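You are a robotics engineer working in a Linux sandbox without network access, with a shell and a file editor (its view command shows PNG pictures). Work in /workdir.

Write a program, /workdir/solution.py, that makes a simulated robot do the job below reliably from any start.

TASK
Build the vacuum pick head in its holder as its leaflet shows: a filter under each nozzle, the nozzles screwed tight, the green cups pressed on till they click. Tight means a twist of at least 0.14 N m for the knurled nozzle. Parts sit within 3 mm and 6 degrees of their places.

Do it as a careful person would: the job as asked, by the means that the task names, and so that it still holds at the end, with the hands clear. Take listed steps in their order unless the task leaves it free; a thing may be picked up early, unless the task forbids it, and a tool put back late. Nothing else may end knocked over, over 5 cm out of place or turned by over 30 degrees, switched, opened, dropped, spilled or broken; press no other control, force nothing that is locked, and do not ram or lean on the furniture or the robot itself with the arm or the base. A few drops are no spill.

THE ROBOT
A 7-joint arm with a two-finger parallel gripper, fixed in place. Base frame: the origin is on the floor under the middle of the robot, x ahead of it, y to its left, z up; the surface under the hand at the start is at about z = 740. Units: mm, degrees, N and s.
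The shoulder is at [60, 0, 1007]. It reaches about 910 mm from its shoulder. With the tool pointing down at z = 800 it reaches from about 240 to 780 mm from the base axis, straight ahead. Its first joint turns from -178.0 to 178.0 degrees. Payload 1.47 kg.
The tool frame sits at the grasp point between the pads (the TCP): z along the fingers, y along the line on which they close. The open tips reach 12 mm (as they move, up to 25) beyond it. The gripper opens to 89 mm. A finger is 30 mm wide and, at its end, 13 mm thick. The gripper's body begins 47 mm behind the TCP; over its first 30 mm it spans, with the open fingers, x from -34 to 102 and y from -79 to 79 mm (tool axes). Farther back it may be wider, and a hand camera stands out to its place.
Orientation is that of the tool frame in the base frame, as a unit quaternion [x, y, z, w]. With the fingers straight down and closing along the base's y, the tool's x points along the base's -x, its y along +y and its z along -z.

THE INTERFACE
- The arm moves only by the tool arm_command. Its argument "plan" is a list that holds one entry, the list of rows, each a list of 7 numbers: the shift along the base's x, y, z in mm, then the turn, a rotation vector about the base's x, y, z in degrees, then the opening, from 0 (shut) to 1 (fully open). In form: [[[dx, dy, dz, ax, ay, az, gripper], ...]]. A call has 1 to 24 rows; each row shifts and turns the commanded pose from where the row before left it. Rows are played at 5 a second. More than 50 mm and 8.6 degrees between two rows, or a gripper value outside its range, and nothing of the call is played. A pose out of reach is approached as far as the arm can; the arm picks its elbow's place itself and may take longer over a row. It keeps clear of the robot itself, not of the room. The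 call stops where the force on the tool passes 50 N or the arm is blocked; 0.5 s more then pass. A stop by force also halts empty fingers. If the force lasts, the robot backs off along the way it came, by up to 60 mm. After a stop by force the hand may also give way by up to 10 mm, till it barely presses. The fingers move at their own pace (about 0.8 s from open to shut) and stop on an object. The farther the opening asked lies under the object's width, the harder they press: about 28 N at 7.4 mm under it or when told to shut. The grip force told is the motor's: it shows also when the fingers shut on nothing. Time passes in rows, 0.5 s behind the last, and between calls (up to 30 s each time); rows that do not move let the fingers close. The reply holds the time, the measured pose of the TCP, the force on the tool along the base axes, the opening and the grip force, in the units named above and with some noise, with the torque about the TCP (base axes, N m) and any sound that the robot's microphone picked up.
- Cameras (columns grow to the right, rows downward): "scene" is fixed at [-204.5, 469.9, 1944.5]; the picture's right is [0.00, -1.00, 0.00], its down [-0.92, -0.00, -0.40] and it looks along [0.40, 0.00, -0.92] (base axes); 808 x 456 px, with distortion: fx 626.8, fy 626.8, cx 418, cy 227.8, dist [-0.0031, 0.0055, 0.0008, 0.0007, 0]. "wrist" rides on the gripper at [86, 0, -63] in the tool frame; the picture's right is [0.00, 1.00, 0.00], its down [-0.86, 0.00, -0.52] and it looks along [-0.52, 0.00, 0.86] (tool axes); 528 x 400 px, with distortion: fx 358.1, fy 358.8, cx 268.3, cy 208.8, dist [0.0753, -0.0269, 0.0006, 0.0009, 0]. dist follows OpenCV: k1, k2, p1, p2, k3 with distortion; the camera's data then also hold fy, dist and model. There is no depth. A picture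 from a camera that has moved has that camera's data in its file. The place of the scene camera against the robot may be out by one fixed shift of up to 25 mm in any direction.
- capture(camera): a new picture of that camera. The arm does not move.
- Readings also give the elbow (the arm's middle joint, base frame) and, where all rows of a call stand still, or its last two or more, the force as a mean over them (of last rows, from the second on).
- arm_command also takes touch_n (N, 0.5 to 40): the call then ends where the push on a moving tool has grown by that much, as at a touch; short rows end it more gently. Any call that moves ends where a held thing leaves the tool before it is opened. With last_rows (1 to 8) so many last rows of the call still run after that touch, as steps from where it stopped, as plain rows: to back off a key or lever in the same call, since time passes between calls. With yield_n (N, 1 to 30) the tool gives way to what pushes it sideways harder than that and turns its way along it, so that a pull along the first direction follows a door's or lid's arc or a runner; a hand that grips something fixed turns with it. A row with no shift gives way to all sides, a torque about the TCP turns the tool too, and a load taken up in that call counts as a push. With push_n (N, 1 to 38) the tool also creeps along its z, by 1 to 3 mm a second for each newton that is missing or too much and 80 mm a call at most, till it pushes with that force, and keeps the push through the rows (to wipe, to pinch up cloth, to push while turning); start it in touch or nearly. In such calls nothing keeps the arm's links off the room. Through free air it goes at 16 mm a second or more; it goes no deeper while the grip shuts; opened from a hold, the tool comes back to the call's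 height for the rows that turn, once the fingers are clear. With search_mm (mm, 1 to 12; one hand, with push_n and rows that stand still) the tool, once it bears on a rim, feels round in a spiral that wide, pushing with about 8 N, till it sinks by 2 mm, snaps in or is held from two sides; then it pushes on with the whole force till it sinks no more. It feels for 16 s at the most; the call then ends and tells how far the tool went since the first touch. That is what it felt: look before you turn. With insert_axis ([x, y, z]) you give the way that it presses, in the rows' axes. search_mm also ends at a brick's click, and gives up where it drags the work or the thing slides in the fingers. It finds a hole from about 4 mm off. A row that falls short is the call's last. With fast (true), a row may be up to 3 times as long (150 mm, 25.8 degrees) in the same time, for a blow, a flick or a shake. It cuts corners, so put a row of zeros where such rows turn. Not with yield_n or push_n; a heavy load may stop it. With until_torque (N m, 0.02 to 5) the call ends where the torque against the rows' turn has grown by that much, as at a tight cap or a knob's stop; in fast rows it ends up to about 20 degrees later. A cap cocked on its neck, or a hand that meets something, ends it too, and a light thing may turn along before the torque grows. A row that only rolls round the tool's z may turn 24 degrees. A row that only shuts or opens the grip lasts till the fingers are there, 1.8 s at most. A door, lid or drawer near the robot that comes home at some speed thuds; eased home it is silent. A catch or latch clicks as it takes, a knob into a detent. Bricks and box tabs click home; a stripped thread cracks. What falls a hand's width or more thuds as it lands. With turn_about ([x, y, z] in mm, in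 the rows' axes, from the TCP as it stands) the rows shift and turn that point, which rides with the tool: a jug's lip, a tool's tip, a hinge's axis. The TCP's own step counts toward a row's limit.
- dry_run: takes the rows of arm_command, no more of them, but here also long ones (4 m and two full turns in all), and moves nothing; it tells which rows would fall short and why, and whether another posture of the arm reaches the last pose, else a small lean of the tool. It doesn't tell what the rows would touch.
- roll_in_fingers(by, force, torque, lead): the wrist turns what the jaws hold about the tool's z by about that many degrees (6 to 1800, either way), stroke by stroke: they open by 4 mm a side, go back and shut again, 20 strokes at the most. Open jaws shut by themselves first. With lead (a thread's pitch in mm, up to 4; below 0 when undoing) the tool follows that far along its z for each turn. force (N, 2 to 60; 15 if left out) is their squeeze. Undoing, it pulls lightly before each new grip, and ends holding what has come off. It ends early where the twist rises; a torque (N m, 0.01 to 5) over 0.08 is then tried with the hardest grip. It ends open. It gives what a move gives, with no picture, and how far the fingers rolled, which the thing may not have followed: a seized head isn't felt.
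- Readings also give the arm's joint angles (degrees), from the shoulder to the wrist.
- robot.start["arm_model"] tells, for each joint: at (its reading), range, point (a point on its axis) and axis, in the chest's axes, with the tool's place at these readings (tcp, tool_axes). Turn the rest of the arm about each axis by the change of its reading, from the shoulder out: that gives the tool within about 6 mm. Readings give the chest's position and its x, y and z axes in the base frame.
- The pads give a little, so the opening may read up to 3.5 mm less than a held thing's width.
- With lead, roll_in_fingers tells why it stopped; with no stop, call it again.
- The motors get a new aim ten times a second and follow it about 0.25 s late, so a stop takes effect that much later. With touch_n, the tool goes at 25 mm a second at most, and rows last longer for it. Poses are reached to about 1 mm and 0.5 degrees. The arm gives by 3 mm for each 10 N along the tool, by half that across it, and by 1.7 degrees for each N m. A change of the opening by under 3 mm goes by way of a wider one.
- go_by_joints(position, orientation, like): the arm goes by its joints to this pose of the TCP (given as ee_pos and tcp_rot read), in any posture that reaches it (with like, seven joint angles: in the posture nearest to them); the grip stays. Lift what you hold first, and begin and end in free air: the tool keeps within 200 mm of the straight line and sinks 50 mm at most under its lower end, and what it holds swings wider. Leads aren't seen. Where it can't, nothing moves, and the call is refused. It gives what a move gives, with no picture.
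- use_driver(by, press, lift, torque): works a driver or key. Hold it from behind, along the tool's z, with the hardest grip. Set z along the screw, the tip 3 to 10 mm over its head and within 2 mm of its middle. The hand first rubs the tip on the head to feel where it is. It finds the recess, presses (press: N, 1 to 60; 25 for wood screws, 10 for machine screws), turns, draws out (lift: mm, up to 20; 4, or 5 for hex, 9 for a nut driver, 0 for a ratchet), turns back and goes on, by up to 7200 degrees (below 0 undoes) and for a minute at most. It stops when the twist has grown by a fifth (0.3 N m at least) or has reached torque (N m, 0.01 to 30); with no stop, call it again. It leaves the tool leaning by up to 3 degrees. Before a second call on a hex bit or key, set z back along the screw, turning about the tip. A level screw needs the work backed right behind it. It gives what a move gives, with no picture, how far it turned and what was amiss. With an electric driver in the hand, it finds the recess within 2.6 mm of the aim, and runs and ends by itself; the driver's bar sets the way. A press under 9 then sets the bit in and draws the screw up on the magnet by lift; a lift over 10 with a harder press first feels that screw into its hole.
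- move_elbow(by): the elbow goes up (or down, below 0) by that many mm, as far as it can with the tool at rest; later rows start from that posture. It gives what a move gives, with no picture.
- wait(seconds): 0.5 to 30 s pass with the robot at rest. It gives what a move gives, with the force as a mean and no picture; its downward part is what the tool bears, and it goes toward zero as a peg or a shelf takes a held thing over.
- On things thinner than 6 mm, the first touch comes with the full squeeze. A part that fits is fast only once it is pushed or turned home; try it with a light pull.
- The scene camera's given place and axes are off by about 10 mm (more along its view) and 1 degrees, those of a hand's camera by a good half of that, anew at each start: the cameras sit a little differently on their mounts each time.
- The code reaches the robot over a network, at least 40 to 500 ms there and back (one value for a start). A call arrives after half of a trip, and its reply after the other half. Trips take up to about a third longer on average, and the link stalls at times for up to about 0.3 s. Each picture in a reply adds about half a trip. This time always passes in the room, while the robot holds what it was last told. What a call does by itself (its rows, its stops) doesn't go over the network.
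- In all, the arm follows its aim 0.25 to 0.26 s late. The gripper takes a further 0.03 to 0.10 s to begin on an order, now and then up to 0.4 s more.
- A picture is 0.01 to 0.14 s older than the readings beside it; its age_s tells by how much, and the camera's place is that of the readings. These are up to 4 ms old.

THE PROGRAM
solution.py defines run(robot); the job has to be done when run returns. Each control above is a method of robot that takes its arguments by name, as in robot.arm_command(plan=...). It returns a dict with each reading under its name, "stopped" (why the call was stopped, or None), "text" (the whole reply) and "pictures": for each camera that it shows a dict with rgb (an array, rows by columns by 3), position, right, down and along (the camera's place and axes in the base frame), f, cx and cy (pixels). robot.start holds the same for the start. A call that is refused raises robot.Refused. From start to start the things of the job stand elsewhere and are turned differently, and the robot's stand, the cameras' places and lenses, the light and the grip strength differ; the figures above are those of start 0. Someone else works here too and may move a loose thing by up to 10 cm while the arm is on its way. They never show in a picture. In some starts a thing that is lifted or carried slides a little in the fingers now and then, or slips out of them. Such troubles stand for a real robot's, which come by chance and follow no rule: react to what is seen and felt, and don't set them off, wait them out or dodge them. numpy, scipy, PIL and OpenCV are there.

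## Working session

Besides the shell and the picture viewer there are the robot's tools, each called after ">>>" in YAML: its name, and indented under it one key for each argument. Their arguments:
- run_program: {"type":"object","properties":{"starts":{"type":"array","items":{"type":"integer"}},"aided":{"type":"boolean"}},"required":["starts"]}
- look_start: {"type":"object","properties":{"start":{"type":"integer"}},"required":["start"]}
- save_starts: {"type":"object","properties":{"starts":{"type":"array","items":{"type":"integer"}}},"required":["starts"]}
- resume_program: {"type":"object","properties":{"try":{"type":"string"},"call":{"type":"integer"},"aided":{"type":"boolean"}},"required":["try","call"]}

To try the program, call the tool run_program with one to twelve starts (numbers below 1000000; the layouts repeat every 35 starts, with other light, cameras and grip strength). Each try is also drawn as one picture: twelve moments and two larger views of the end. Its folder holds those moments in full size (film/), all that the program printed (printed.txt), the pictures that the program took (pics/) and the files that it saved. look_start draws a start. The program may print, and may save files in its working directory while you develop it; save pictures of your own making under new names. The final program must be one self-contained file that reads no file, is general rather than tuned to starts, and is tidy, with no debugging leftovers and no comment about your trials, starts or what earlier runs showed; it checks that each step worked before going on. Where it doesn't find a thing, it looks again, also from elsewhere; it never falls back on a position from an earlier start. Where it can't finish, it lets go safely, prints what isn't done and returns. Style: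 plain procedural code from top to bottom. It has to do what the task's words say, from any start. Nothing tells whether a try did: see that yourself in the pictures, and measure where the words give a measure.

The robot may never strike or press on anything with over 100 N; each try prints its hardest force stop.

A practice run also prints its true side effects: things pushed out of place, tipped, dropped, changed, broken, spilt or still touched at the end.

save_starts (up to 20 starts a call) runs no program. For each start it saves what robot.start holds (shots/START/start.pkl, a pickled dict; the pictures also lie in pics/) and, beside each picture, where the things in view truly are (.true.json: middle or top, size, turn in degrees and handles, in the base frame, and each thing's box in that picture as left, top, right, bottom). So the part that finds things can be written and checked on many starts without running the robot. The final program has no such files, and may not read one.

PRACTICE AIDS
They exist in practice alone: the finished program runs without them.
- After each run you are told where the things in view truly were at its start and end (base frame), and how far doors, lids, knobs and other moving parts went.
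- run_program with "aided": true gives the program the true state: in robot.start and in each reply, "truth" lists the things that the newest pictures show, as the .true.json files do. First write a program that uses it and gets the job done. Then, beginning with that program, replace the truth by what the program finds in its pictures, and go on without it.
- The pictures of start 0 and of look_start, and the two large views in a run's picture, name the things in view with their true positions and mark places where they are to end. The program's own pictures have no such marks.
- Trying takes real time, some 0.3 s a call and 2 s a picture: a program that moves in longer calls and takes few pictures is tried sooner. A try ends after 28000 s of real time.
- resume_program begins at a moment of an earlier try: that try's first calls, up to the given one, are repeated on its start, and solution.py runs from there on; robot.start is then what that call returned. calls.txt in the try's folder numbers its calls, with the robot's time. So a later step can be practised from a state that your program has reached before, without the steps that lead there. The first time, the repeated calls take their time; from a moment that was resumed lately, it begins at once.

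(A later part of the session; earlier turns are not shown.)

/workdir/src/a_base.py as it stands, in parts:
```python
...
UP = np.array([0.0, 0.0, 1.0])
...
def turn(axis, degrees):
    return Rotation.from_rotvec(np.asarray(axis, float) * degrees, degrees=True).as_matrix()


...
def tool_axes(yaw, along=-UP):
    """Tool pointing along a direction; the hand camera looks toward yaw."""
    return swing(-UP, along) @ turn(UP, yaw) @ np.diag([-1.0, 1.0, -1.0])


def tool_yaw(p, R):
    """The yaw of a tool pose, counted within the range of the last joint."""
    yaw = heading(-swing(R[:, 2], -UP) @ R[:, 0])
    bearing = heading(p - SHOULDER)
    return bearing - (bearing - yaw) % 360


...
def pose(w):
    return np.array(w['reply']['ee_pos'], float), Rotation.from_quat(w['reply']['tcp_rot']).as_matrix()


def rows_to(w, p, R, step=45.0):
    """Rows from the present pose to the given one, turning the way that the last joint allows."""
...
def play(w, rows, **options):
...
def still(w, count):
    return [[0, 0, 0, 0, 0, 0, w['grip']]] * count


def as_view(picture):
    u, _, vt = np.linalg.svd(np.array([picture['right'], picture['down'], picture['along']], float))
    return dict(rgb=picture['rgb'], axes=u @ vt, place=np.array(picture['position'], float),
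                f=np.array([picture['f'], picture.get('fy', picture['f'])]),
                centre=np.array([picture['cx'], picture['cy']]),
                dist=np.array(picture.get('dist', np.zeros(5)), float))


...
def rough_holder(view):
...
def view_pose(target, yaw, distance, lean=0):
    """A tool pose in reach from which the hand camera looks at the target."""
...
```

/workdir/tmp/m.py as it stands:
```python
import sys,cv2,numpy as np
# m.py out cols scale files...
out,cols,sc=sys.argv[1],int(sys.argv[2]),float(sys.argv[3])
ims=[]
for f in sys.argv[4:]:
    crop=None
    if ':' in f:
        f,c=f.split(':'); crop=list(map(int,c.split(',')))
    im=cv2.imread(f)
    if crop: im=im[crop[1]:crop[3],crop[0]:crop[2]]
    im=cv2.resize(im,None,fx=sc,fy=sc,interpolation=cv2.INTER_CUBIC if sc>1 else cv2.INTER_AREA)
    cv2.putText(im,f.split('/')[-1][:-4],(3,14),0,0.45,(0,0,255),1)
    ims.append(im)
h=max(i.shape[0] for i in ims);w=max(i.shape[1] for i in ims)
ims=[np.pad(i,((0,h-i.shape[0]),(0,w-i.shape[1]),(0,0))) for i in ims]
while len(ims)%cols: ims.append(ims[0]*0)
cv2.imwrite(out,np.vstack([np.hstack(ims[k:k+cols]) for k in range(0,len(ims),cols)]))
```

>>> run_program:
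  starts: [0,1,2,3,4,5]

```text
start 0: the program ran to its end; ended at 26 s after 22 calls; force stops 0; side effects: none; picture: runs/010_start0/film.png
truly, at the start (base frame, mm): pick head body middle [338.0, 554.0, 769.0], turned 28.0 degrees; bronze filter middle [177.0, 493.0, 752.0], turned 95.0 degrees; bronze filter middle [314.0, 670.0, 752.0], turned -174.0 degrees; bronze filter middle [79.0, 463.0, 752.0], turned -160.0 degrees; knurled nozzle middle [217.0, 421.0, 764.0], turned -98.0 degrees; suction cup middle [306.0, 317.0, 753.0], turned 79.0 degrees; knurled nozzle middle [152.0, 533.0, 764.0], turned -14.0 degrees; suction cup middle [207.0, 347.0, 753.0], turned 164.0 degrees; knurled nozzle middle [463.0, 511.0, 764.0], turned -110.0 degrees; suction cup middle [357.0, 424.0, 763.0], turned -150.0 degrees
truly, at the end (base frame, mm): pick head body middle [338.0, 554.0, 769.0], turned 28.0 degrees; bronze filter middle [177.0, 493.0, 752.0], turned 95.0 degrees; bronze filter middle [314.0, 670.0, 752.0], turned -174.0 degrees; bronze filter middle [79.0, 463.0, 752.0], turned -160.0 degrees; knurled nozzle middle [217.0, 421.0, 764.0], turned -98.0 degrees; suction cup middle [306.0, 317.0, 753.0], turned 79.0 degrees; knurled nozzle middle [152.0, 533.0, 764.0], turned -14.0 degrees; suction cup middle [207.0, 347.0, 753.0], turned 164.0 degrees; knurled nozzle middle [463.0, 511.0, 764.0], turned -110.0 degrees; suction cup middle [357.0, 424.0, 763.0], turned -150.0 degrees; pick head leaflet middle [480.0, 692.0, 873.0], turned -45.0 degrees
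holder [314.66617062 494.56307666 740.        ] -45
True [-93.  32. 279.] lean 0 err [1.4 0.6 0.2] 0.27 [63.9, 31.6, 9.3, 65.5, -4.8, 83.6, -102.7] pred j7 -105
True [ 51.  39. 279.] lean 0 err [-1.8 -0.9 -0.3] 0.46 [54.6, 20.3, 3.0, 82.2, -1.2, 77.2, -87.5] pred j7 -88
True [-90.  -0. 240.] lean 0 err [-2.4 -0.1 -1.3] 0.45 [67.8, 23.4, 4.3, 84.3, -1.5, 72.7, -62.6] pred j7 -64
True [-281.  -20.  290.] lean 10 err [ 2.3  0.7 -0.2] 0.19 [82.7, 36.7, 7.1, 58.2, -6.1, 75.6, -35.8] pred j7 -39
True [-159.   55.  299.] lean 15 err [ 0.1 -0.4  1.9] 0.19 [78.6, 28.1, -6.6, 71.8, 5.0, 65.5, 16.7] pred j7 19
True [ 32. -10. 243.] lean 25 err [ 0.4  0.9 -0.2] 0.11 [71.5, -2.7, -11.9, 126.6, 1.5, 31.1, 13.3] pred j7 15
True [199.  43. 301.] lean 15 err [-0.  -2.4 -0.9] 0.18 [60.0, 6.7, -19.4, 101.9, 3.4, 56.7, 4.7] pred j7 7
True [309.  21. 279.] lean 0 err [-0.3  1.4  0.1] 0.36 [58.0, 21.2, -34.0, 84.6, 12.0, 78.0, 58.0] pred j7 66
True [ 90.  -0. 240.] lean 0 err [-0.6  1.3 -1.6] 0.12 [77.2, 13.7, -26.2, 99.6, 6.3, 68.3, 94.4] pred j7 99
True [-51.  39. 279.] lean 0 err [ 0.1 -0.4 -0.4] 0.16 [82.7, 29.6, -24.1, 70.7, 11.7, 82.0, 114.8] pred j7 121
True [ 93.  32. 279.] lean 0 err [ 1.  -0.3  3. ] 0.34 [80.3, 21.2, -34.8, 84.3, 12.4, 78.4, 130.0] pred j7 138

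start 1: the program ran to its end; ended at 26 s after 22 calls; force stops 0; side effects: none; picture: runs/010_start1/film.png
truly, at the start (base frame, mm): pick head body middle [662.0, 264.0, 769.0], turned -50.0 degrees; bronze filter middle [484.0, 496.0, 752.0], turned 177.0 degrees; bronze filter middle [533.0, 441.0, 752.0], turned 23.0 degrees; bronze filter middle [330.0, 203.0, 752.0], turned -30.0 degrees; knurled nozzle middle [669.0, 157.0, 764.0], turned 8.0 degrees; suction cup middle [530.0, 95.0, 753.0], turned 49.0 degrees; knurled nozzle middle [578.0, 349.0, 764.0], turned -27.0 degrees; suction cup middle [408.0, 130.0, 753.0], turned 0.0 degrees; knurled nozzle middle [450.0, 201.0, 764.0], turned -71.0 degrees; suction cup middle [790.0, 166.0, 753.0], turned -5.0 degrees
truly, at the end (base frame, mm): pick head body middle [662.0, 264.0, 769.0], turned -50.0 degrees; bronze filter middle [484.0, 496.0, 752.0], turned 177.0 degrees; bronze filter middle [533.0, 441.0, 752.0], turned 23.0 degrees; knurled nozzle middle [669.0, 157.0, 764.0], turned 8.0 degrees; suction cup middle [530.0, 95.0, 753.0], turned 49.0 degrees; knurled nozzle middle [578.0, 349.0, 764.0], turned -27.0 degrees; suction cup middle [408.0, 130.0, 753.0], turned 0.0 degrees; knurled nozzle middle [450.0, 201.0, 764.0], turned -71.0 degrees; suction cup middle [790.0, 166.0, 753.0], turned -5.0 degrees; pick head leaflet middle [727.0, 444.0, 873.0], turned -45.0 degrees
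holder [530.99212548 240.47911005 740.        ] -45
True [-93.  32. 279.] lean 0 err [ 1.4 -1.3 -0.3] 0.17 [44.6, 12.4, -8.3, 93.2, 2.0, 74.5, -139.1] pred j7 -137
True [ 51.  39. 279.] lean 0 err [-0.6  1.2  0.1] 0.14 [35.2, 21.9, -15.0, 80.5, 5.7, 78.2, -125.0] pred j7 -122
True [-90.  -0. 240.] lean 0 err [-0.8 -0.2 -1.7] 0.34 [46.2, 7.1, -9.8, 106.6, 1.0, 66.6, -99.2] pred j7 -98
True [-309.   21.  279.] lean 0 err [-0.6  0.5  1.1] 0.29 [63.7, 13.0, -3.6, 91.9, 1.1, 75.1, -64.9] pred j7 -64
True [-198.   43.  301.] lean 15 err [-0.4 -1.1  0.1] 0.3 [59.1, 1.5, -10.3, 107.6, -0.4, 56.1, -6.0] pred j7 -6
True [-32. -10. 243.] lean 25 err [ 0.3  0.1 -0.7] 0.27 [48.4, -8.2, -17.7, 132.2, -7.2, 30.9, -9.5] pred j7 -15
True [158.  56. 298.] lean 15 err [ 0.5 -2.1 -0.2] 0.3 [37.8, 23.9, -29.2, 81.5, 12.8, 62.6, -27.3] pred j7 -20
True [280. -20. 290.] lean 10 err [-1.2  1.   2.3] 0.37 [27.1, 33.8, -38.5, 68.9, 23.3, 74.6, 25.9] pred j7 37
True [ 90.  -0. 240.] lean 0 err [-0.4  2.2  1.4] 0.16 [52.8, 22.1, -41.6, 91.9, 15.3, 71.6, 53.6] pred j7 63
True [-51.  39. 279.] lean 0 err [ 1.2  0.6 -1.8] 0.12 [65.3, 18.5, -38.4, 89.3, 11.7, 76.2, 80.5] pred j7 88
True [ 93.  32. 279.] lean 0 err [-2.  -0.1  0.2] 0.3 [51.5, 29.8, -45.3, 76.6, 21.1, 82.2, 92.1] pred j7 104

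start 2: the program ran to its end; ended at 35 s after 22 calls; force stops 0; side effects: none; picture: runs/010_start2/film.png
truly, at the start (base frame, mm): pick head body middle [282.0, 302.0, 769.0], turned -25.0 degrees; bronze filter middle [496.0, 288.0, 752.0], turned -132.0 degrees; bronze filter middle [460.0, 512.0, 752.0], turned -44.0 degrees; bronze filter middle [372.0, 532.0, 752.0], turned -145.0 degrees; knurled nozzle middle [503.0, 475.0, 764.0], turned -47.0 degrees; suction cup middle [627.0, 361.0, 753.0], turned 146.0 degrees; knurled nozzle middle [659.0, 293.0, 764.0], turned -172.0 degrees; suction cup middle [427.0, 133.0, 753.0], turned -4.0 degrees; knurled nozzle middle [408.0, 193.0, 764.0], turned -76.0 degrees; suction cup middle [371.0, 223.0, 753.0], turned -55.0 degrees; pick head leaflet middle [586.0, 586.0, 873.0], turned -45.0 degrees
truly, at the end (base frame, mm): pick head body middle [282.0, 302.0, 769.0], turned -25.0 degrees; bronze filter middle [496.0, 288.0, 752.0], turned -132.0 degrees; bronze filter middle [460.0, 512.0, 752.0], turned -44.0 degrees; bronze filter middle [372.0, 532.0, 752.0], turned -145.0 degrees; knurled nozzle middle [503.0, 475.0, 764.0], turned -47.0 degrees; suction cup middle [627.0, 361.0, 753.0], turned 146.0 degrees; knurled nozzle middle [659.0, 293.0, 764.0], turned -172.0 degrees; suction cup middle [427.0, 133.0, 753.0], turned -4.0 degrees; knurled nozzle middle [408.0, 193.0, 764.0], turned -76.0 degrees; suction cup middle [371.0, 223.0, 753.0], turned -55.0 degrees; pick head leaflet middle [586.0, 586.0, 873.0], turned -45.0 degrees
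holder [403.84339002 385.78940811 740.        ] -45
True [-93.  32. 279.] lean 0 err [-1.1  1.6 -1.1] 0.23 [56.0, 17.0, 2.1, 86.8, -0.6, 76.3, -116.7] pred j7 -117
True [ 51.  39. 279.] lean 0 err [-0.5 -1.7 -1.5] 0.43 [47.1, 14.8, -5.2, 90.0, 1.4, 74.9, -103.5] pred j7 -102
True [-90.  -0. 240.] lean 0 err [-1.8 -1.   2.8] 0.12 [56.9, 10.4, 1.3, 101.5, -0.3, 67.9, -76.5] pred j7 -77
True [-309.   21.  279.] lean 0 err [ 5.1  2.1 -3.3] 0.5 [74.6, 36.4, 3.7, 58.0, -1.9, 86.0, -47.0] pred j7 -48
True [-172.   48.  300.] lean 15 err [-2.6  0.6  2.6] 0.35 [70.8, 12.0, -6.9, 94.3, 2.6, 59.1, 8.0] pred j7 10
True [  6. -15. 245.] lean 25 err [ 0.5 -2.9 -1.1] 0.25 [65.4, -10.6, -17.7, 134.4, -5.7, 30.8, 6.5] pred j7 3
True [180.  46. 301.] lean 15 err [ 3.9  0.9 -2. ] 0.15 [54.4, 10.0, -26.5, 98.6, 5.2, 57.5, -8.3] pred j7 -5
True [309.  21. 279.] lean 0 err [-3.4  1.8  4.2] 0.02 [43.7, 30.6, -38.0, 72.2, 18.4, 83.2, 42.5] pred j7 53
True [ 90.  -0. 240.] lean 0 err [-1.9  2.1 -3. ] 0.16 [70.6, 10.7, -34.4, 104.3, 6.4, 66.9, 79.2] pred j7 83
True [-51.  39. 279.] lean 0 err [ 3.5 -1.6  4.8] 0.17 [79.2, 19.1, -32.2, 86.1, 10.4, 77.8, 101.2] pred j7 108
True [ 93.  32. 279.] lean 0 err [-1.  -0.6 -3.2] 0.13 [71.5, 17.7, -39.3, 90.7, 11.6, 75.6, 115.7] pred j7 123

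start 3: the program ran to its end; ended at 25 s after 22 calls; force stops 0; side effects: none; picture: runs/010_start3/film.png
truly, at the start (base frame, mm): pick head body middle [392.0, 381.0, 769.0], turned 138.0 degrees; bronze filter middle [180.0, 484.0, 752.0], turned -169.0 degrees; bronze filter middle [113.0, 644.0, 752.0], turned -124.0 degrees; bronze filter middle [372.0, 671.0, 752.0], turned -48.0 degrees; knurled nozzle middle [266.0, 445.0, 764.0], turned -22.0 degrees; suction cup middle [223.0, 533.0, 753.0], turned 92.0 degrees; knurled nozzle middle [320.0, 481.0, 764.0], turned 160.0 degrees; suction cup middle [516.0, 435.0, 753.0], turned 16.0 degrees; knurled nozzle middle [478.0, 227.0, 764.0], turned 28.0 degrees; suction cup middle [646.0, 382.0, 753.0], turned -127.0 degrees; blue hose plug middle [34.0, 781.0, 747.0], turned 45.0 degrees; yellow hose plug middle [61.0, 807.0, 747.0], turned -135.0 degrees
truly, at the end (base frame, mm): pick head body middle [392.0, 381.0, 769.0], turned 138.0 degrees; bronze filter middle [113.0, 644.0, 752.0], turned -124.0 degrees; bronze filter middle [372.0, 671.0, 752.0], turned -48.0 degrees; knurled nozzle middle [266.0, 445.0, 764.0], turned -22.0 degrees; suction cup middle [223.0, 533.0, 753.0], turned 92.0 degrees; knurled nozzle middle [320.0, 481.0, 764.0], turned 160.0 degrees; suction cup middle [516.0, 435.0, 753.0], turned 16.0 degrees; knurled nozzle middle [478.0, 227.0, 764.0], turned 28.0 degrees; suction cup middle [646.0, 382.0, 753.0], turned -127.0 degrees; pick head leaflet middle [544.0, 726.0, 873.0], turned -45.0 degrees
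holder [409.9025676  496.32681037 740.        ] -45
True [-89.   8. 273.] lean 5 err [ 0.6  0.1 -1.3] 0.13 [67.7, 29.3, -7.0, 71.4, 2.8, 74.4, -113.9] pred j7 -112
True [ 51.  39. 279.] lean 0 err [ 0.1 -0.2  1.2] 0.25 [56.4, 37.3, -12.0, 56.3, 7.1, 87.2, -98.6] pred j7 -95
True [-90.  -0. 240.] lean 0 err [-1.9  0.2  0.7] 0.14 [71.3, 32.7, -12.4, 70.5, 6.9, 77.4, -75.7] pred j7 -72
True [-287.  -24.  288.] lean 10 err [ 1.5  0.1 -0.2] 0.03 [84.2, 41.4, -9.2, 51.0, 5.1, 77.9, -47.8] pred j7 -46
True [-168.   50.  300.] lean 15 err [ 0.4 -0.7 -0. ] 0.19 [80.3, 38.2, -22.6, 58.1, 16.2, 71.0, 5.8] pred j7 13
True [ 18. -13. 244.] lean 25 err [-0.7  0.1  1.6] 0.43 [81.3, 7.6, -29.0, 115.0, 8.3, 33.7, 2.6] pred j7 8
True [191.  43. 301.] lean 15 err [ 0.3  0.5 -1.8] 0.28 [64.1, 25.8, -35.6, 80.3, 17.6, 63.7, -7.9] pred j7 2
True [309.  21. 279.] lean 0 err [ 0.3  0.4 -0.8] 0.18 [45.4, 47.0, -42.3, 47.8, 29.5, 93.3, 50.3] pred j7 62
True [ 90.  -0. 240.] lean 0 err [1.3 0.3 1.1] 0.26 [80.4, 33.3, -48.2, 79.9, 24.9, 77.7, 76.7] pred j7 91
True [-42.  17. 273.] lean 5 err [-1.2  0.1 -0.6] 0.29 [89.7, 36.0, -48.6, 71.9, 28.4, 78.8, 98.7] pred j7 113
True [ 93.  32. 279.] lean 0 err [-1.  -0.3  1.4] 0.29 [74.0, 42.2, -51.1, 60.4, 31.4, 89.9, 116.1] pred j7 131

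start 4: the program ran to its end; ended at 27 s after 22 calls; force stops 0; side effects: none; picture: runs/010_start4/film.png
truly, at the start (base frame, mm): pick head body middle [376.0, -217.0, 769.0], turned -95.0 degrees; bronze filter middle [694.0, -146.0, 752.0], turned -139.0 degrees; bronze filter middle [475.0, -314.0, 752.0], turned -170.0 degrees; bronze filter middle [605.0, -230.0, 752.0], turned -1.0 degrees; knurled nozzle middle [464.0, -81.0, 764.0], turned -136.0 degrees; suction cup middle [571.0, -292.0, 753.0], turned -7.0 degrees; knurled nozzle middle [419.0, -467.0, 764.0], turned -31.0 degrees; suction cup middle [543.0, -329.0, 753.0], turned 45.0 degrees; knurled nozzle middle [278.0, -295.0, 764.0], turned -73.0 degrees; suction cup middle [286.0, -143.0, 753.0], turned 144.0 degrees
truly, at the end (base frame, mm): pick head body middle [376.0, -217.0, 769.0], turned -95.0 degrees; bronze filter middle [694.0, -146.0, 752.0], turned -139.0 degrees; bronze filter middle [475.0, -314.0, 752.0], turned -170.0 degrees; bronze filter middle [605.0, -230.0, 752.0], turned -1.0 degrees; knurled nozzle middle [464.0, -81.0, 764.0], turned -136.0 degrees; suction cup middle [571.0, -292.0, 753.0], turned -7.0 degrees; knurled nozzle middle [419.0, -467.0, 764.0], turned -31.0 degrees; suction cup middle [543.0, -329.0, 753.0], turned 45.0 degrees; knurled nozzle middle [278.0, -295.0, 764.0], turned -73.0 degrees; suction cup middle [286.0, -143.0, 753.0], turned 144.0 degrees; pick head leaflet middle [645.0, -440.0, 873.0], turned -134.0 degrees; yellow hose plug middle [737.0, 81.0, 747.0], turned 135.0 degrees; blue hose plug middle [710.0, 108.0, 747.0], turned -45.0 degrees
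holder [ 459.30610496 -239.06086083  740.        ] -135
True [ 93.  32. 279.] lean 0 err [-2.9 -0.2 -0.5] 0.36 [-61.9, 1.0, 19.2, 107.3, -0.1, 72.0, 132.2] pred j7 132
True [-51.  39. 279.] lean 0 err [ 1.4 -0.  -0.6] 0.3 [-51.1, 8.7, 26.8, 98.9, -4.2, 73.2, 121.8] pred j7 119
True [ 90.   0. 240.] lean 0 err [ 1.7 -1.1  0.6] 0.12 [-59.6, -3.6, 17.3, 118.6, 1.0, 64.8, 92.2] pred j7 93
True [309.  21. 279.] lean 0 err [-0.7 -0.3  3.1] 0.26 [-70.1, 6.4, 2.6, 100.0, -0.2, 73.6, 57.4] pred j7 58
True [190.  43. 301.] lean 15 err [ 1.3  1.8 -2.5] 0.18 [-60.9, -7.4, 6.9, 117.8, 1.5, 54.5, 0.3] pred j7 1
True [ 25. -12. 243.] lean 25 err [-1.3 -0.6  1.3] 0.45 [-50.6, -21.5, 16.2, 143.9, 13.1, 32.1, 1.5] pred j7 11
True [-160.   55.  299.] lean 15 err [-1.   1.4  0. ] 0.2 [-44.0, 7.8, 28.7, 101.4, -3.0, 56.8, 20.3] pred j7 18
True [-309.   21.  279.] lean 0 err [ 2.1 -0.4 -2.2] 0.31 [-24.3, 39.5, 37.7, 59.5, -23.0, 87.4, -27.5] pred j7 -38
True [-90.   0. 240.] lean 0 err [-2.1  0.2 -1. ] 0.33 [-61.5, 5.6, 42.2, 109.9, -4.1, 66.3, -62.8] pred j7 -66
True [ 51.  39. 279.] lean 0 err [ 0.1  0.4 -0.1] 0.36 [-69.7, 3.5, 33.0, 104.9, -2.1, 71.9, -91.3] pred j7 -93
True [-93.  32. 279.] lean 0 err [1.6 0.4 2.8] 0.26 [-61.0, 13.0, 44.0, 95.8, -9.1, 75.1, -100.4] pred j7 -107

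start 5: the program ran to its end; ended at 34 s after 22 calls; force stops 0; side effects: none; picture: runs/010_start5/film.png
truly, at the start (base frame, mm): pick head body middle [273.0, 449.0, 769.0], turned -168.0 degrees; bronze filter middle [409.0, 301.0, 752.0], turned -151.0 degrees; bronze filter middle [492.0, 475.0, 752.0], turned 79.0 degrees; bronze filter middle [141.0, 604.0, 752.0], turned 148.0 degrees; knurled nozzle middle [459.0, 583.0, 764.0], turned 22.0 degrees; suction cup middle [542.0, 485.0, 753.0], turned -84.0 degrees; knurled nozzle middle [620.0, 423.0, 764.0], turned -67.0 degrees; suction cup middle [473.0, 320.0, 753.0], turned 175.0 degrees; knurled nozzle middle [689.0, 398.0, 764.0], turned -3.0 degrees; suction cup middle [536.0, 403.0, 753.0], turned -164.0 degrees; blue hose plug middle [34.0, 710.0, 747.0], turned 45.0 degrees; yellow hose plug middle [61.0, 737.0, 747.0], turned -135.0 degrees
truly, at the end (base frame, mm): pick head body middle [273.0, 449.0, 769.0], turned -168.0 degrees; bronze filter middle [492.0, 475.0, 752.0], turned 79.0 degrees; bronze filter middle [141.0, 604.0, 752.0], turned 148.0 degrees; knurled nozzle middle [459.0, 583.0, 764.0], turned 22.0 degrees; suction cup middle [542.0, 485.0, 753.0], turned -84.0 degrees; knurled nozzle middle [620.0, 423.0, 764.0], turned -67.0 degrees; suction cup middle [473.0, 320.0, 753.0], turned 175.0 degrees; knurled nozzle middle [689.0, 398.0, 764.0], turned -3.0 degrees; suction cup middle [536.0, 403.0, 753.0], turned -164.0 degrees; pick head leaflet middle [575.0, 665.0, 873.0], turned -45.0 degrees
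holder [388.71908052 466.95414726 740.        ] -45
True [-93.  32. 279.] lean 0 err [ 1.5 -1.   0.5] 0.12 [65.0, 31.9, -3.8, 64.6, 1.9, 83.5, -113.3] pred j7 -112
True [ 51.  39. 279.] lean 0 err [ 0.3  0.5 -0.7] 0.23 [58.4, 26.8, -12.6, 73.1, 5.9, 80.6, -99.0] pred j7 -96
True [-90.  -0. 240.] lean 0 err [-1.6 -0.6 -0.1] 0.31 [72.6, 24.2, -11.6, 83.3, 4.9, 73.1, -74.2] pred j7 -72
True [-286.  -23.  288.] lean 10 err [1.4 2.1 0.7] 0.13 [85.3, 31.5, -6.8, 66.6, 2.2, 72.2, -45.8] pred j7 -45
True [-167.   51.  300.] lean 15 err [-1.5 -0.2  0.3] 0.37 [82.4, 27.9, -19.9, 73.6, 11.6, 65.0, 7.2] pred j7 13
True [ 18. -13. 244.] lean 25 err [-2.   0.  -0.6] 0.52 [79.2, 0.0, -25.9, 123.5, 0.9, 31.6, 8.1] pred j7 8
True [190.  43. 301.] lean 15 err [-0.5 -0.7 -1.5] 0.36 [68.3, 17.9, -38.0, 90.8, 13.9, 60.6, -7.2] pred j7 1
True [309.  21. 279.] lean 0 err [ 3.2 -0.3  0.3] 0.57 [52.0, 39.1, -46.4, 63.2, 26.9, 88.0, 46.4] pred j7 60
True [ 90.  -0. 240.] lean 0 err [0.2 0.8 0.6] 0.49 [86.8, 24.6, -50.3, 92.1, 19.5, 72.1, 78.1] pred j7 91
True [-51.  39. 279.] lean 0 err [0.6 0.2 2.2] 0.17 [86.5, 37.7, -46.2, 65.1, 26.4, 87.1, 100.7] pred j7 114
True [ 93.  32. 279.] lean 0 err [ 0.3 -1.1 -1.3] 0.13 [81.6, 33.5, -53.3, 75.6, 26.6, 83.7, 115.2] pred j7 131
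```

```bash
cd /workdir; python3 tmp/m.py tmp/a.png 4 0.9 $(ls runs/010_start0/pics/*wrist.png)
```

```text
(no output)
```

View /workdir/tmp/a.png

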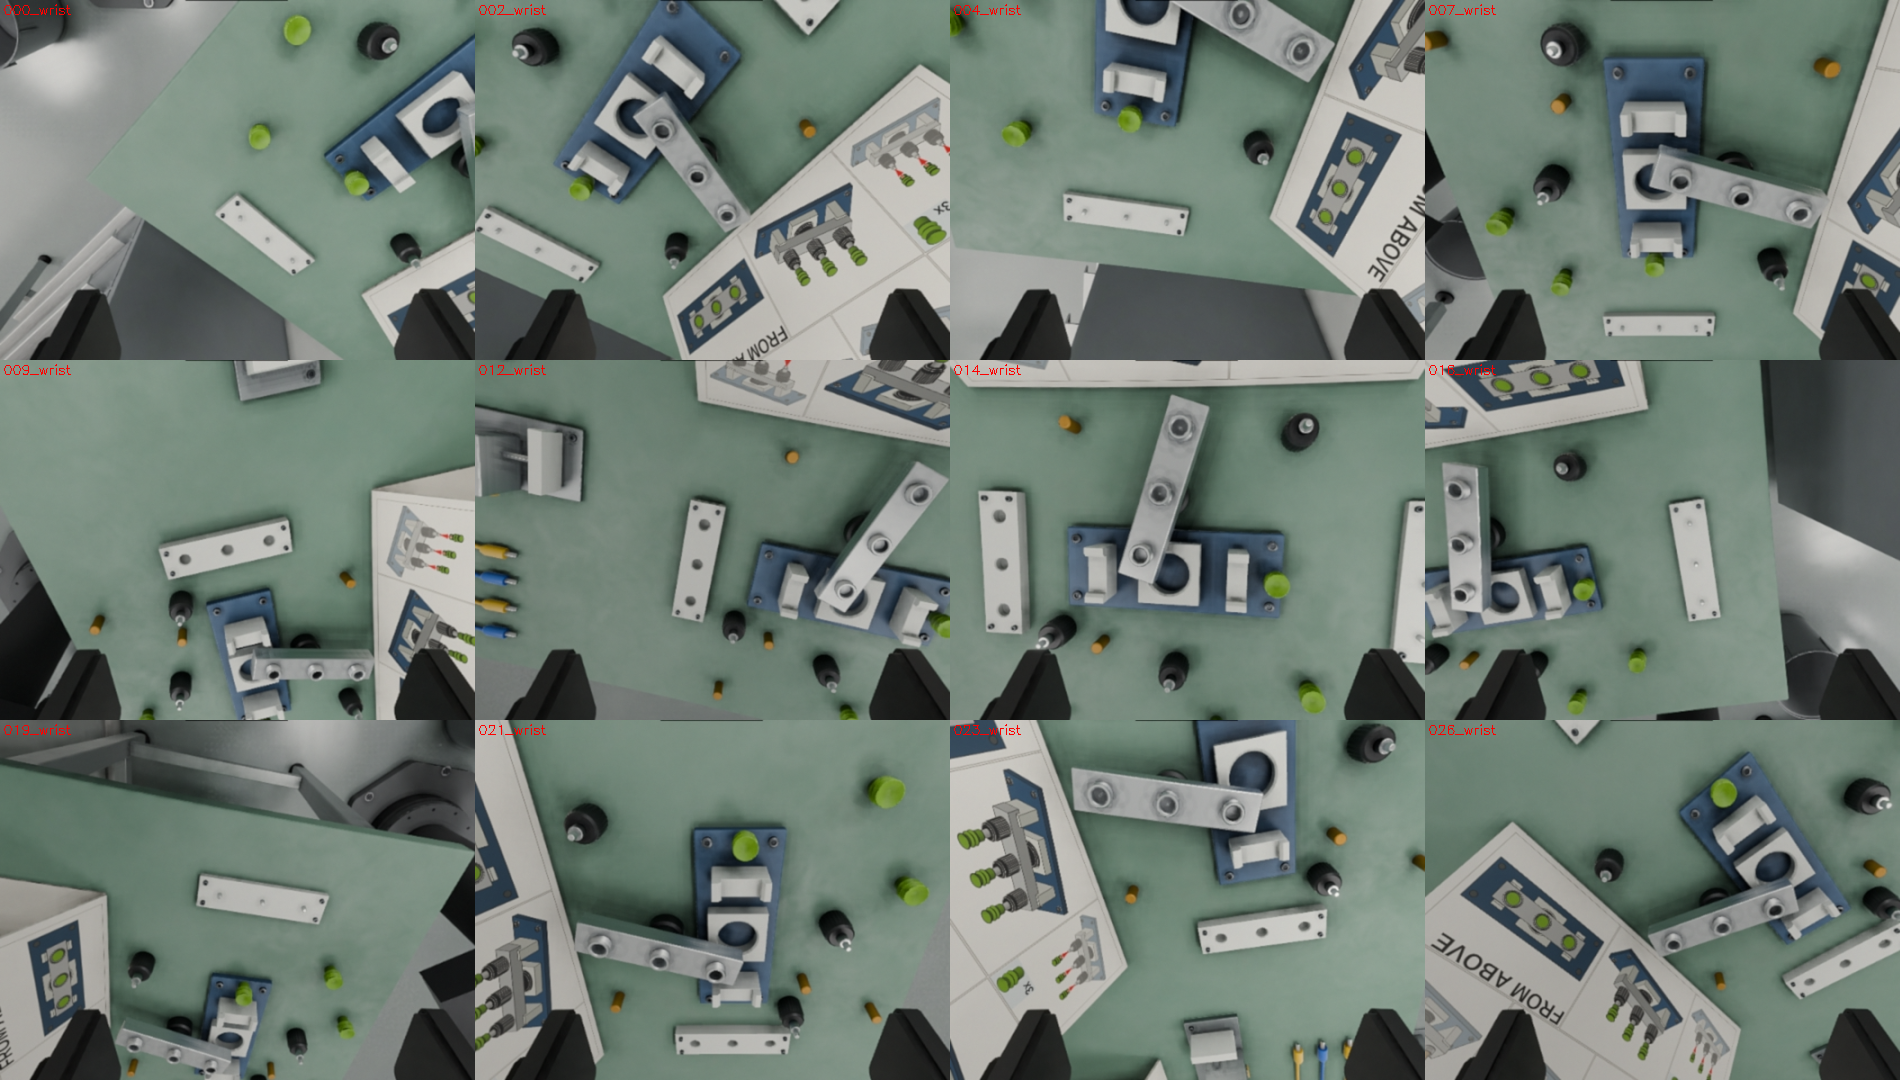

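```bash
cd /workdir; cat > src/dev_survey.py <<'E'

import pickle
VIEWS = [(0,110,-50,400,0),(170,60,-80,400,0),(0,0,-90,340,0),(-190,0,-100,400,0),(-180,0,-170,400,15),(0,0,-180,340,25),(180,0,-190,400,15),(190,0,-260,400,0),(0,0,-270,340,0),(-170,60,-280,400,0),(0,110,-310,400,0)]
def run(robot):
    w = dict(robot=robot, reply=robot.start, grip=1.0)
    c, yaw = rough_holder(as_view(robot.start['pictures']['scene']))
    H = turn(UP, yaw)
    P = [view_pose(c + H @ [u, v, 0], yaw + 90 + rel, d, lean) for u, v, rel, d, lean in VIEWS]
    P.sort(key=lambda x: tool_yaw(*x))
    if tool_yaw(*pose(w)) > tool_yaw(*P[5]): P = P[::-1]
    cmd = pose(w)[0]; L = []
    def go(rows, tag):
        nonlocal cmd
        play(w, rows); cmd = cmd + np.array(rows)[:, :3].sum(0)
        L.append((tag, cmd.copy(), pose(w)[0], w['reply']['joint angles'], w['reply']['time']))
    for p, R in P:
        go(rows_to(w, p, R) + still(w, 2), 'view')
        robot.capture(camera='wrist')
    rng = np.random.default_rng(0)
    for k in range(4):
        p = c + H @ [rng.uniform(-50, 50), -30, 170]
        go(rows_to(w, p, tool_axes(yaw + 90 - 180 + rng.uniform(-40, 40))), 'big')
        go(still(w, 2), 'still')
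        for j in range(3):
            e = (p - pose(w)[0]) * (k % 2)
            go([[e[0] / 2, e[1] / 2, -5, 0, 0, 0, 1]] * 2 + still(w, 2), 'corr' if k % 2 else 'plain')
        go([[0, 0, -1, 0, 0, 0, 1]] * 5, 'slow')
        go(still(w, 2), 'still')
    pickle.dump(L, open('acc.pkl', 'wb'))
E
cat src/a_base.py src/dev_survey.py > solution.py
```

```text
(no output)
```

>>> run_program:
  starts: [6,7,8,9,11,12,13,14,15,16,17,18]

```text
start 6: the program ran to its end; ended at 82 s after 50 calls; force stops 0; side effects: none; picture: runs/011_start6/film.png
truly, at the start (base frame, mm): pick head body middle [251.0, 439.0, 769.0], turned -54.0 degrees; bronze filter middle [117.0, 624.0, 752.0], turned 74.0 degrees; bronze filter middle [137.0, 483.0, 752.0], turned 39.0 degrees; bronze filter middle [520.0, 474.0, 752.0], turned 134.0 degrees; knurled nozzle middle [358.0, 360.0, 764.0], turned -126.0 degrees; suction cup middle [492.0, 391.0, 753.0], turned -60.0 degrees; knurled nozzle middle [411.0, 340.0, 764.0], turned 40.0 degrees; suction cup middle [561.0, 281.0, 753.0], turned -155.0 degrees; knurled nozzle middle [383.0, 254.0, 764.0], turned -135.0 degrees; suction cup middle [619.0, 416.0, 753.0], turned -3.0 degrees; blue hose plug middle [-58.0, 689.0, 747.0], turned 45.0 degrees; yellow hose plug middle [-29.0, 717.0, 747.0], turned 45.0 degrees; blue hose plug middle [-1.0, 746.0, 747.0], turned 45.0 degrees; yellow hose plug middle [25.0, 772.0, 747.0], turned -135.0 degrees
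truly, at the end (base frame, mm): pick head body middle [251.0, 439.0, 769.0], turned -54.0 degrees; bronze filter middle [117.0, 624.0, 752.0], turned 74.0 degrees; bronze filter middle [137.0, 483.0, 752.0], turned 39.0 degrees; bronze filter middle [520.0, 474.0, 752.0], turned 134.0 degrees; knurled nozzle middle [358.0, 360.0, 764.0], turned -126.0 degrees; suction cup middle [492.0, 391.0, 753.0], turned -60.0 degrees; knurled nozzle middle [411.0, 340.0, 764.0], turned 40.0 degrees; suction cup middle [561.0, 281.0, 753.0], turned -155.0 degrees; knurled nozzle middle [383.0, 254.0, 764.0], turned -135.0 degrees; suction cup middle [619.0, 416.0, 753.0], turned -3.0 degrees; pick head leaflet middle [558.0, 661.0, 873.0], turned -45.0 degrees

start 7: the program ran to its end; ended at 73 s after 50 calls; force stops 0; side effects: none; picture: runs/011_start7/film.png
truly, at the start (base frame, mm): pick head body middle [490.0, 463.0, 769.0], turned 141.0 degrees; bronze filter middle [332.0, 274.0, 752.0], turned -49.0 degrees; bronze filter middle [208.0, 387.0, 752.0], turned 86.0 degrees; bronze filter middle [258.0, 327.0, 752.0], turned -89.0 degrees; knurled nozzle middle [481.0, 150.0, 764.0], turned 147.0 degrees; suction cup middle [614.0, 338.0, 753.0], turned 95.0 degrees; knurled nozzle middle [358.0, 304.0, 764.0], turned 53.0 degrees; suction cup middle [562.0, 187.0, 753.0], turned 52.0 degrees; knurled nozzle middle [691.0, 245.0, 764.0], turned 41.0 degrees; suction cup middle [565.0, 69.0, 753.0], turned -78.0 degrees
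truly, at the end (base frame, mm): pick head body middle [490.0, 463.0, 769.0], turned 141.0 degrees; bronze filter middle [332.0, 274.0, 752.0], turned -49.0 degrees; bronze filter middle [208.0, 387.0, 752.0], turned 86.0 degrees; knurled nozzle middle [481.0, 150.0, 764.0], turned 147.0 degrees; knurled nozzle middle [358.0, 304.0, 764.0], turned 53.0 degrees; suction cup middle [562.0, 187.0, 753.0], turned 52.0 degrees; knurled nozzle middle [691.0, 245.0, 764.0], turned 41.0 degrees; suction cup middle [565.0, 69.0, 753.0], turned -78.0 degrees; pick head leaflet middle [657.0, 515.0, 873.0], turned -45.0 degrees

start 8: the program ran to its end; ended at 68 s after 50 calls; force stops 0; side effects: none; picture: runs/011_start8/film.png
truly, at the start (base frame, mm): pick head body middle [347.0, 391.0, 769.0], turned 28.0 degrees; bronze filter middle [395.0, 720.0, 752.0], turned -56.0 degrees; bronze filter middle [187.0, 670.0, 752.0], turned 74.0 degrees; bronze filter middle [243.0, 432.0, 752.0], turned 131.0 degrees; knurled nozzle middle [178.0, 586.0, 764.0], turned -84.0 degrees; suction cup middle [291.0, 525.0, 753.0], turned -20.0 degrees; knurled nozzle middle [438.0, 298.0, 764.0], turned -20.0 degrees; suction cup middle [667.0, 413.0, 753.0], turned 142.0 degrees; knurled nozzle middle [532.0, 434.0, 764.0], turned 6.0 degrees; suction cup middle [490.0, 399.0, 753.0], turned 136.0 degrees
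truly, at the end (base frame, mm): pick head body middle [347.0, 391.0, 769.0], turned 28.0 degrees; bronze filter middle [187.0, 670.0, 752.0], turned 74.0 degrees; bronze filter middle [243.0, 432.0, 752.0], turned 131.0 degrees; suction cup middle [291.0, 525.0, 753.0], turned -20.0 degrees; knurled nozzle middle [438.0, 298.0, 764.0], turned -20.0 degrees; suction cup middle [667.0, 413.0, 753.0], turned 142.0 degrees; knurled nozzle middle [532.0, 434.0, 764.0], turned 6.0 degrees; suction cup middle [490.0, 399.0, 753.0], turned 136.0 degrees; pick head leaflet middle [560.0, 742.0, 873.0], turned -43.0 degrees

start 9: the program ran to its end; ended at 81 s after 50 calls; force stops 0; side effects: none; picture: runs/011_start9/film.png
truly, at the start (base frame, mm): pick head body middle [294.0, 454.0, 769.0], turned -49.0 degrees; bronze filter middle [206.0, 523.0, 752.0], turned 170.0 degrees; bronze filter middle [234.0, 796.0, 752.0], turned 67.0 degrees; bronze filter middle [555.0, 517.0, 752.0], turned -123.0 degrees; knurled nozzle middle [384.0, 372.0, 764.0], turned 49.0 degrees; suction cup middle [452.0, 327.0, 753.0], turned 14.0 degrees; knurled nozzle middle [403.0, 295.0, 764.0], turned -88.0 degrees; suction cup middle [524.0, 258.0, 753.0], turned -76.0 degrees; knurled nozzle middle [567.0, 467.0, 764.0], turned -149.0 degrees; suction cup middle [498.0, 560.0, 753.0], turned 156.0 degrees; blue hose plug middle [-22.0, 724.0, 747.0], turned 45.0 degrees; yellow hose plug middle [6.0, 753.0, 747.0], turned 45.0 degrees
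truly, at the end (base frame, mm): pick head body middle [294.0, 454.0, 769.0], turned -49.0 degrees; bronze filter middle [206.0, 523.0, 752.0], turned 170.0 degrees; bronze filter middle [234.0, 796.0, 752.0], turned 67.0 degrees; bronze filter middle [555.0, 517.0, 752.0], turned -123.0 degrees; knurled nozzle middle [384.0, 372.0, 764.0], turned 49.0 degrees; suction cup middle [452.0, 327.0, 753.0], turned 14.0 degrees; knurled nozzle middle [403.0, 295.0, 764.0], turned -88.0 degrees; suction cup middle [524.0, 258.0, 753.0], turned -76.0 degrees; knurled nozzle middle [567.0, 467.0, 764.0], turned -149.0 degrees; suction cup middle [498.0, 560.0, 753.0], turned 156.0 degrees; pick head leaflet middle [537.0, 756.0, 873.0], turned -46.0 degrees; yellow hose plug middle [61.0, 807.0, 747.0], turned -135.0 degrees; blue hose plug middle [34.0, 781.0, 747.0], turned 45.0 degrees; yellow hose plug middle [6.0, 753.0, 747.0], turned 45.0 degrees

start 11: the program ran to its end; ended at 71 s after 50 calls; force stops 0; side effects: none; picture: runs/011_start11/film.png
truly, at the start (base frame, mm): pick head body middle [411.0, 363.0, 769.0], turned -80.0 degrees; bronze filter middle [518.0, 550.0, 752.0], turned 41.0 degrees; bronze filter middle [288.0, 512.0, 752.0], turned -106.0 degrees; bronze filter middle [105.0, 617.0, 752.0], turned 127.0 degrees; knurled nozzle middle [220.0, 512.0, 764.0], turned 65.0 degrees; suction cup middle [413.0, 495.0, 763.0], turned -169.0 degrees; knurled nozzle middle [291.0, 436.0, 764.0], turned 17.0 degrees; suction cup middle [258.0, 471.0, 753.0], turned -129.0 degrees; knurled nozzle middle [639.0, 552.0, 764.0], turned -74.0 degrees; suction cup middle [386.0, 665.0, 753.0], turned 99.0 degrees
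truly, at the end (base frame, mm): pick head body middle [411.0, 363.0, 769.0], turned -80.0 degrees; bronze filter middle [518.0, 550.0, 752.0], turned 41.0 degrees; bronze filter middle [288.0, 512.0, 752.0], turned -106.0 degrees; bronze filter middle [105.0, 617.0, 752.0], turned 127.0 degrees; knurled nozzle middle [220.0, 512.0, 764.0], turned 65.0 degrees; suction cup middle [413.0, 495.0, 763.0], turned -169.0 degrees; knurled nozzle middle [291.0, 436.0, 764.0], turned 17.0 degrees; suction cup middle [258.0, 471.0, 753.0], turned -129.0 degrees; knurled nozzle middle [639.0, 552.0, 764.0], turned -74.0 degrees; suction cup middle [386.0, 665.0, 753.0], turned 99.0 degrees; pick head leaflet middle [471.0, 791.0, 873.0], turned -46.0 degrees

start 12: the program ran to its end; ended at 68 s after 50 calls; force stops 0; side effects: none; picture: runs/011_start12/film.png
truly, at the start (base frame, mm): pick head body middle [461.0, 257.0, 769.0], turned -112.0 degrees; bronze filter middle [691.0, 315.0, 752.0], turned -19.0 degrees; bronze filter middle [701.0, 86.0, 752.0], turned -47.0 degrees; bronze filter middle [310.0, 361.0, 752.0], turned -162.0 degrees; knurled nozzle middle [740.0, -6.0, 764.0], turned 35.0 degrees; suction cup middle [540.0, 127.0, 753.0], turned -125.0 degrees; knurled nozzle middle [642.0, 16.0, 764.0], turned 153.0 degrees; suction cup middle [694.0, 187.0, 763.0], turned 141.0 degrees; knurled nozzle middle [570.0, 470.0, 764.0], turned 34.0 degrees; suction cup middle [768.0, 192.0, 753.0], turned -65.0 degrees
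truly, at the end (base frame, mm): pick head body middle [461.0, 257.0, 769.0], turned -112.0 degrees; bronze filter middle [691.0, 315.0, 752.0], turned -19.0 degrees; bronze filter middle [701.0, 86.0, 752.0], turned -47.0 degrees; bronze filter middle [310.0, 361.0, 752.0], turned -162.0 degrees; knurled nozzle middle [740.0, -6.0, 764.0], turned 35.0 degrees; suction cup middle [540.0, 127.0, 753.0], turned -125.0 degrees; knurled nozzle middle [642.0, 16.0, 764.0], turned 153.0 degrees; suction cup middle [694.0, 187.0, 763.0], turned 141.0 degrees; suction cup middle [768.0, 192.0, 753.0], turned -65.0 degrees; pick head leaflet middle [843.0, 395.0, 873.0], turned -45.0 degrees

start 13: the program ran to its end; ended at 70 s after 50 calls; force stops 0; side effects: none; picture: runs/011_start13/film.png
truly, at the start (base frame, mm): pick head body middle [337.0, 365.0, 769.0], turned 42.0 degrees; bronze filter middle [492.0, 516.0, 752.0], turned 1.0 degrees; bronze filter middle [477.0, 586.0, 752.0], turned 112.0 degrees; bronze filter middle [354.0, 605.0, 752.0], turned -43.0 degrees; knurled nozzle middle [249.0, 460.0, 764.0], turned 29.0 degrees; suction cup middle [529.0, 371.0, 753.0], turned -10.0 degrees; knurled nozzle middle [518.0, 174.0, 764.0], turned -131.0 degrees; suction cup middle [422.0, 258.0, 753.0], turned 87.0 degrees; knurled nozzle middle [409.0, 566.0, 764.0], turned 113.0 degrees; suction cup middle [452.0, 216.0, 753.0], turned 34.0 degrees; pick head leaflet middle [586.0, 657.0, 873.0], turned -45.0 degrees
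truly, at the end (base frame, mm): pick head body middle [337.0, 365.0, 769.0], turned 42.0 degrees; bronze filter middle [492.0, 516.0, 752.0], turned 1.0 degrees; bronze filter middle [477.0, 586.0, 752.0], turned 112.0 degrees; bronze filter middle [354.0, 605.0, 752.0], turned -43.0 degrees; knurled nozzle middle [249.0, 460.0, 764.0], turned 29.0 degrees; suction cup middle [529.0, 371.0, 753.0], turned -10.0 degrees; knurled nozzle middle [518.0, 174.0, 764.0], turned -131.0 degrees; suction cup middle [422.0, 258.0, 753.0], turned 87.0 degrees; knurled nozzle middle [409.0, 566.0, 764.0], turned 113.0 degrees; suction cup middle [452.0, 216.0, 753.0], turned 34.0 degrees; pick head leaflet middle [586.0, 657.0, 873.0], turned -45.0 degrees

start 14: the program ran to its end; ended at 68 s after 50 calls; force stops 0; side effects: none; picture: runs/011_start14/film.png
truly, at the start (base frame, mm): pick head body middle [191.0, 463.0, 769.0], turned 105.0 degrees; bronze filter middle [57.0, 458.0, 752.0], turned 104.0 degrees; bronze filter middle [306.0, 387.0, 752.0], turned -162.0 degrees; bronze filter middle [40.0, 661.0, 752.0], turned 106.0 degrees; knurled nozzle middle [342.0, 502.0, 764.0], turned 3.0 degrees; suction cup middle [101.0, 476.0, 753.0], turned 27.0 degrees; knurled nozzle middle [343.0, 632.0, 764.0], turned 15.0 degrees; suction cup middle [278.0, 680.0, 753.0], turned -134.0 degrees; knurled nozzle middle [166.0, 654.0, 764.0], turned -75.0 degrees; suction cup middle [351.0, 410.0, 753.0], turned -141.0 degrees; pick head leaflet middle [200.0, 829.0, 873.0], turned 0.0 degrees
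truly, at the end (base frame, mm): pick head body middle [191.0, 463.0, 769.0], turned 105.0 degrees; bronze filter middle [57.0, 458.0, 752.0], turned 104.0 degrees; bronze filter middle [306.0, 387.0, 752.0], turned -162.0 degrees; knurled nozzle middle [342.0, 502.0, 764.0], turned 3.0 degrees; suction cup middle [101.0, 476.0, 753.0], turned 27.0 degrees; knurled nozzle middle [343.0, 632.0, 764.0], turned 15.0 degrees; suction cup middle [278.0, 680.0, 753.0], turned -134.0 degrees; knurled nozzle middle [166.0, 654.0, 764.0], turned -75.0 degrees; suction cup middle [351.0, 410.0, 753.0], turned -141.0 degrees; pick head leaflet middle [200.0, 829.0, 873.0], turned 0.0 degrees

start 15: the program ran to its end; ended at 79 s after 50 calls; force stops 0; side effects: none; picture: runs/011_start15/film.png
truly, at the start (base frame, mm): pick head body middle [324.0, 354.0, 769.0], turned -67.0 degrees; bronze filter middle [76.0, 539.0, 752.0], turned 43.0 degrees; bronze filter middle [182.0, 519.0, 752.0], turned -139.0 degrees; bronze filter middle [140.0, 514.0, 752.0], turned -49.0 degrees; knurled nozzle middle [435.0, 279.0, 764.0], turned 138.0 degrees; suction cup middle [518.0, 486.0, 753.0], turned -130.0 degrees; knurled nozzle middle [413.0, 555.0, 764.0], turned 166.0 degrees; suction cup middle [503.0, 555.0, 753.0], turned 150.0 degrees; knurled nozzle middle [221.0, 768.0, 764.0], turned 68.0 degrees; suction cup middle [234.0, 468.0, 753.0], turned 27.0 degrees; blue hose plug middle [-93.0, 724.0, 747.0], turned 45.0 degrees; yellow hose plug middle [-65.0, 753.0, 747.0], turned 45.0 degrees; blue hose plug middle [-36.0, 781.0, 747.0], turned 45.0 degrees
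truly, at the end (base frame, mm): pick head body middle [324.0, 354.0, 769.0], turned -67.0 degrees; bronze filter middle [182.0, 519.0, 752.0], turned -139.0 degrees; bronze filter middle [140.0, 514.0, 752.0], turned -49.0 degrees; knurled nozzle middle [435.0, 279.0, 764.0], turned 138.0 degrees; suction cup middle [518.0, 486.0, 753.0], turned -130.0 degrees; knurled nozzle middle [413.0, 555.0, 764.0], turned 166.0 degrees; suction cup middle [503.0, 555.0, 753.0], turned 150.0 degrees; knurled nozzle middle [221.0, 768.0, 764.0], turned 68.0 degrees; suction cup middle [234.0, 468.0, 753.0], turned 27.0 degrees; pick head leaflet middle [515.0, 727.0, 873.0], turned -45.0 degrees; yellow hose plug middle [-10.0, 807.0, 747.0], turned -135.0 degrees; blue hose plug middle [-36.0, 781.0, 747.0], turned 45.0 degrees

start 16: the program ran to its end; ended at 80 s after 50 calls; force stops 0; side effects: none; picture: runs/011_start16/film.png
truly, at the start (base frame, mm): pick head body middle [216.0, 360.0, 769.0], turned 124.0 degrees; bronze filter middle [443.0, 353.0, 752.0], turned -120.0 degrees; bronze filter middle [415.0, 292.0, 752.0], turned -106.0 degrees; bronze filter middle [371.0, 311.0, 752.0], turned -104.0 degrees; knurled nozzle middle [455.0, 524.0, 764.0], turned -153.0 degrees; suction cup middle [553.0, 547.0, 753.0], turned 34.0 degrees; knurled nozzle middle [588.0, 374.0, 764.0], turned 100.0 degrees; suction cup middle [575.0, 311.0, 753.0], turned 153.0 degrees; knurled nozzle middle [642.0, 321.0, 764.0], turned 25.0 degrees; suction cup middle [679.0, 533.0, 753.0], turned 119.0 degrees; yellow hose plug middle [72.0, 414.0, 747.0], turned -90.0 degrees; blue hose plug middle [72.0, 376.0, 747.0], turned 90.0 degrees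; yellow hose plug middle [72.0, 336.0, 747.0], turned 90.0 degrees; blue hose plug middle [72.0, 296.0, 747.0], turned 90.0 degrees
truly, at the end (base frame, mm): pick head body middle [216.0, 360.0, 769.0], turned 124.0 degrees; bronze filter middle [443.0, 353.0, 752.0], turned -120.0 degrees; bronze filter middle [415.0, 292.0, 752.0], turned -106.0 degrees; bronze filter middle [371.0, 311.0, 752.0], turned -104.0 degrees; knurled nozzle middle [455.0, 524.0, 764.0], turned -153.0 degrees; suction cup middle [553.0, 547.0, 753.0], turned 34.0 degrees; knurled nozzle middle [588.0, 374.0, 764.0], turned 100.0 degrees; suction cup middle [575.0, 311.0, 753.0], turned 153.0 degrees; knurled nozzle middle [642.0, 321.0, 764.0], turned 25.0 degrees; suction cup middle [679.0, 533.0, 753.0], turned 119.0 degrees; pick head leaflet middle [435.0, 708.0, 873.0], turned -5.0 degrees; yellow hose plug middle [72.0, 414.0, 747.0], turned -90.0 degrees; blue hose plug middle [72.0, 376.0, 747.0], turned 90.0 degrees

start 17: the program ran to its end; ended at 73 s after 50 calls; force stops 0; side effects: none; picture: runs/011_start17/film.png
truly, at the start (base frame, mm): pick head body middle [201.0, 402.0, 769.0], turned 30.0 degrees; bronze filter middle [96.0, 493.0, 752.0], turned 127.0 degrees; bronze filter middle [137.0, 514.0, 752.0], turned -158.0 degrees; bronze filter middle [389.0, 530.0, 752.0], turned 100.0 degrees; knurled nozzle middle [440.0, 214.0, 764.0], turned -177.0 degrees; suction cup middle [383.0, 578.0, 753.0], turned -70.0 degrees; knurled nozzle middle [329.0, 248.0, 764.0], turned 122.0 degrees; suction cup middle [441.0, 411.0, 753.0], turned -98.0 degrees; knurled nozzle middle [334.0, 603.0, 764.0], turned -110.0 degrees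; suction cup middle [466.0, 492.0, 753.0], turned -130.0 degrees
truly, at the end (base frame, mm): pick head body middle [201.0, 402.0, 769.0], turned 30.0 degrees; bronze filter middle [96.0, 493.0, 752.0], turned 127.0 degrees; bronze filter middle [137.0, 514.0, 752.0], turned -158.0 degrees; knurled nozzle middle [440.0, 214.0, 764.0], turned -177.0 degrees; knurled nozzle middle [329.0, 248.0, 764.0], turned 122.0 degrees; suction cup middle [441.0, 411.0, 753.0], turned -98.0 degrees; suction cup middle [466.0, 492.0, 753.0], turned -130.0 degrees; pick head leaflet middle [485.0, 672.0, 873.0], turned -47.0 degrees

start 18: the program ran to its end; ended at 80 s after 50 calls; force stops 0; side effects: none; picture: runs/011_start18/film.png
truly, at the start (base frame, mm): pick head body middle [229.0, 476.0, 769.0], turned 56.0 degrees; bronze filter middle [233.0, 661.0, 752.0], turned -126.0 degrees; bronze filter middle [246.0, 633.0, 752.0], turned -49.0 degrees; bronze filter middle [356.0, 361.0, 752.0], turned -91.0 degrees; knurled nozzle middle [443.0, 266.0, 764.0], turned 124.0 degrees; suction cup middle [516.0, 514.0, 753.0], turned 35.0 degrees; knurled nozzle middle [588.0, 243.0, 764.0], turned 146.0 degrees; suction cup middle [708.0, 385.0, 753.0], turned -137.0 degrees; knurled nozzle middle [577.0, 414.0, 764.0], turned 45.0 degrees; suction cup middle [489.0, 479.0, 753.0], turned 112.0 degrees
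truly, at the end (base frame, mm): pick head body middle [229.0, 476.0, 769.0], turned 56.0 degrees; bronze filter middle [356.0, 361.0, 752.0], turned -91.0 degrees; knurled nozzle middle [443.0, 266.0, 764.0], turned 124.0 degrees; suction cup middle [516.0, 514.0, 753.0], turned 35.0 degrees; knurled nozzle middle [588.0, 243.0, 764.0], turned 146.0 degrees; suction cup middle [708.0, 385.0, 753.0], turned -137.0 degrees; knurled nozzle middle [577.0, 414.0, 764.0], turned 45.0 degrees; suction cup middle [489.0, 479.0, 753.0], turned 112.0 degrees; pick head leaflet middle [598.0, 631.0, 873.0], turned -44.0 degrees
```

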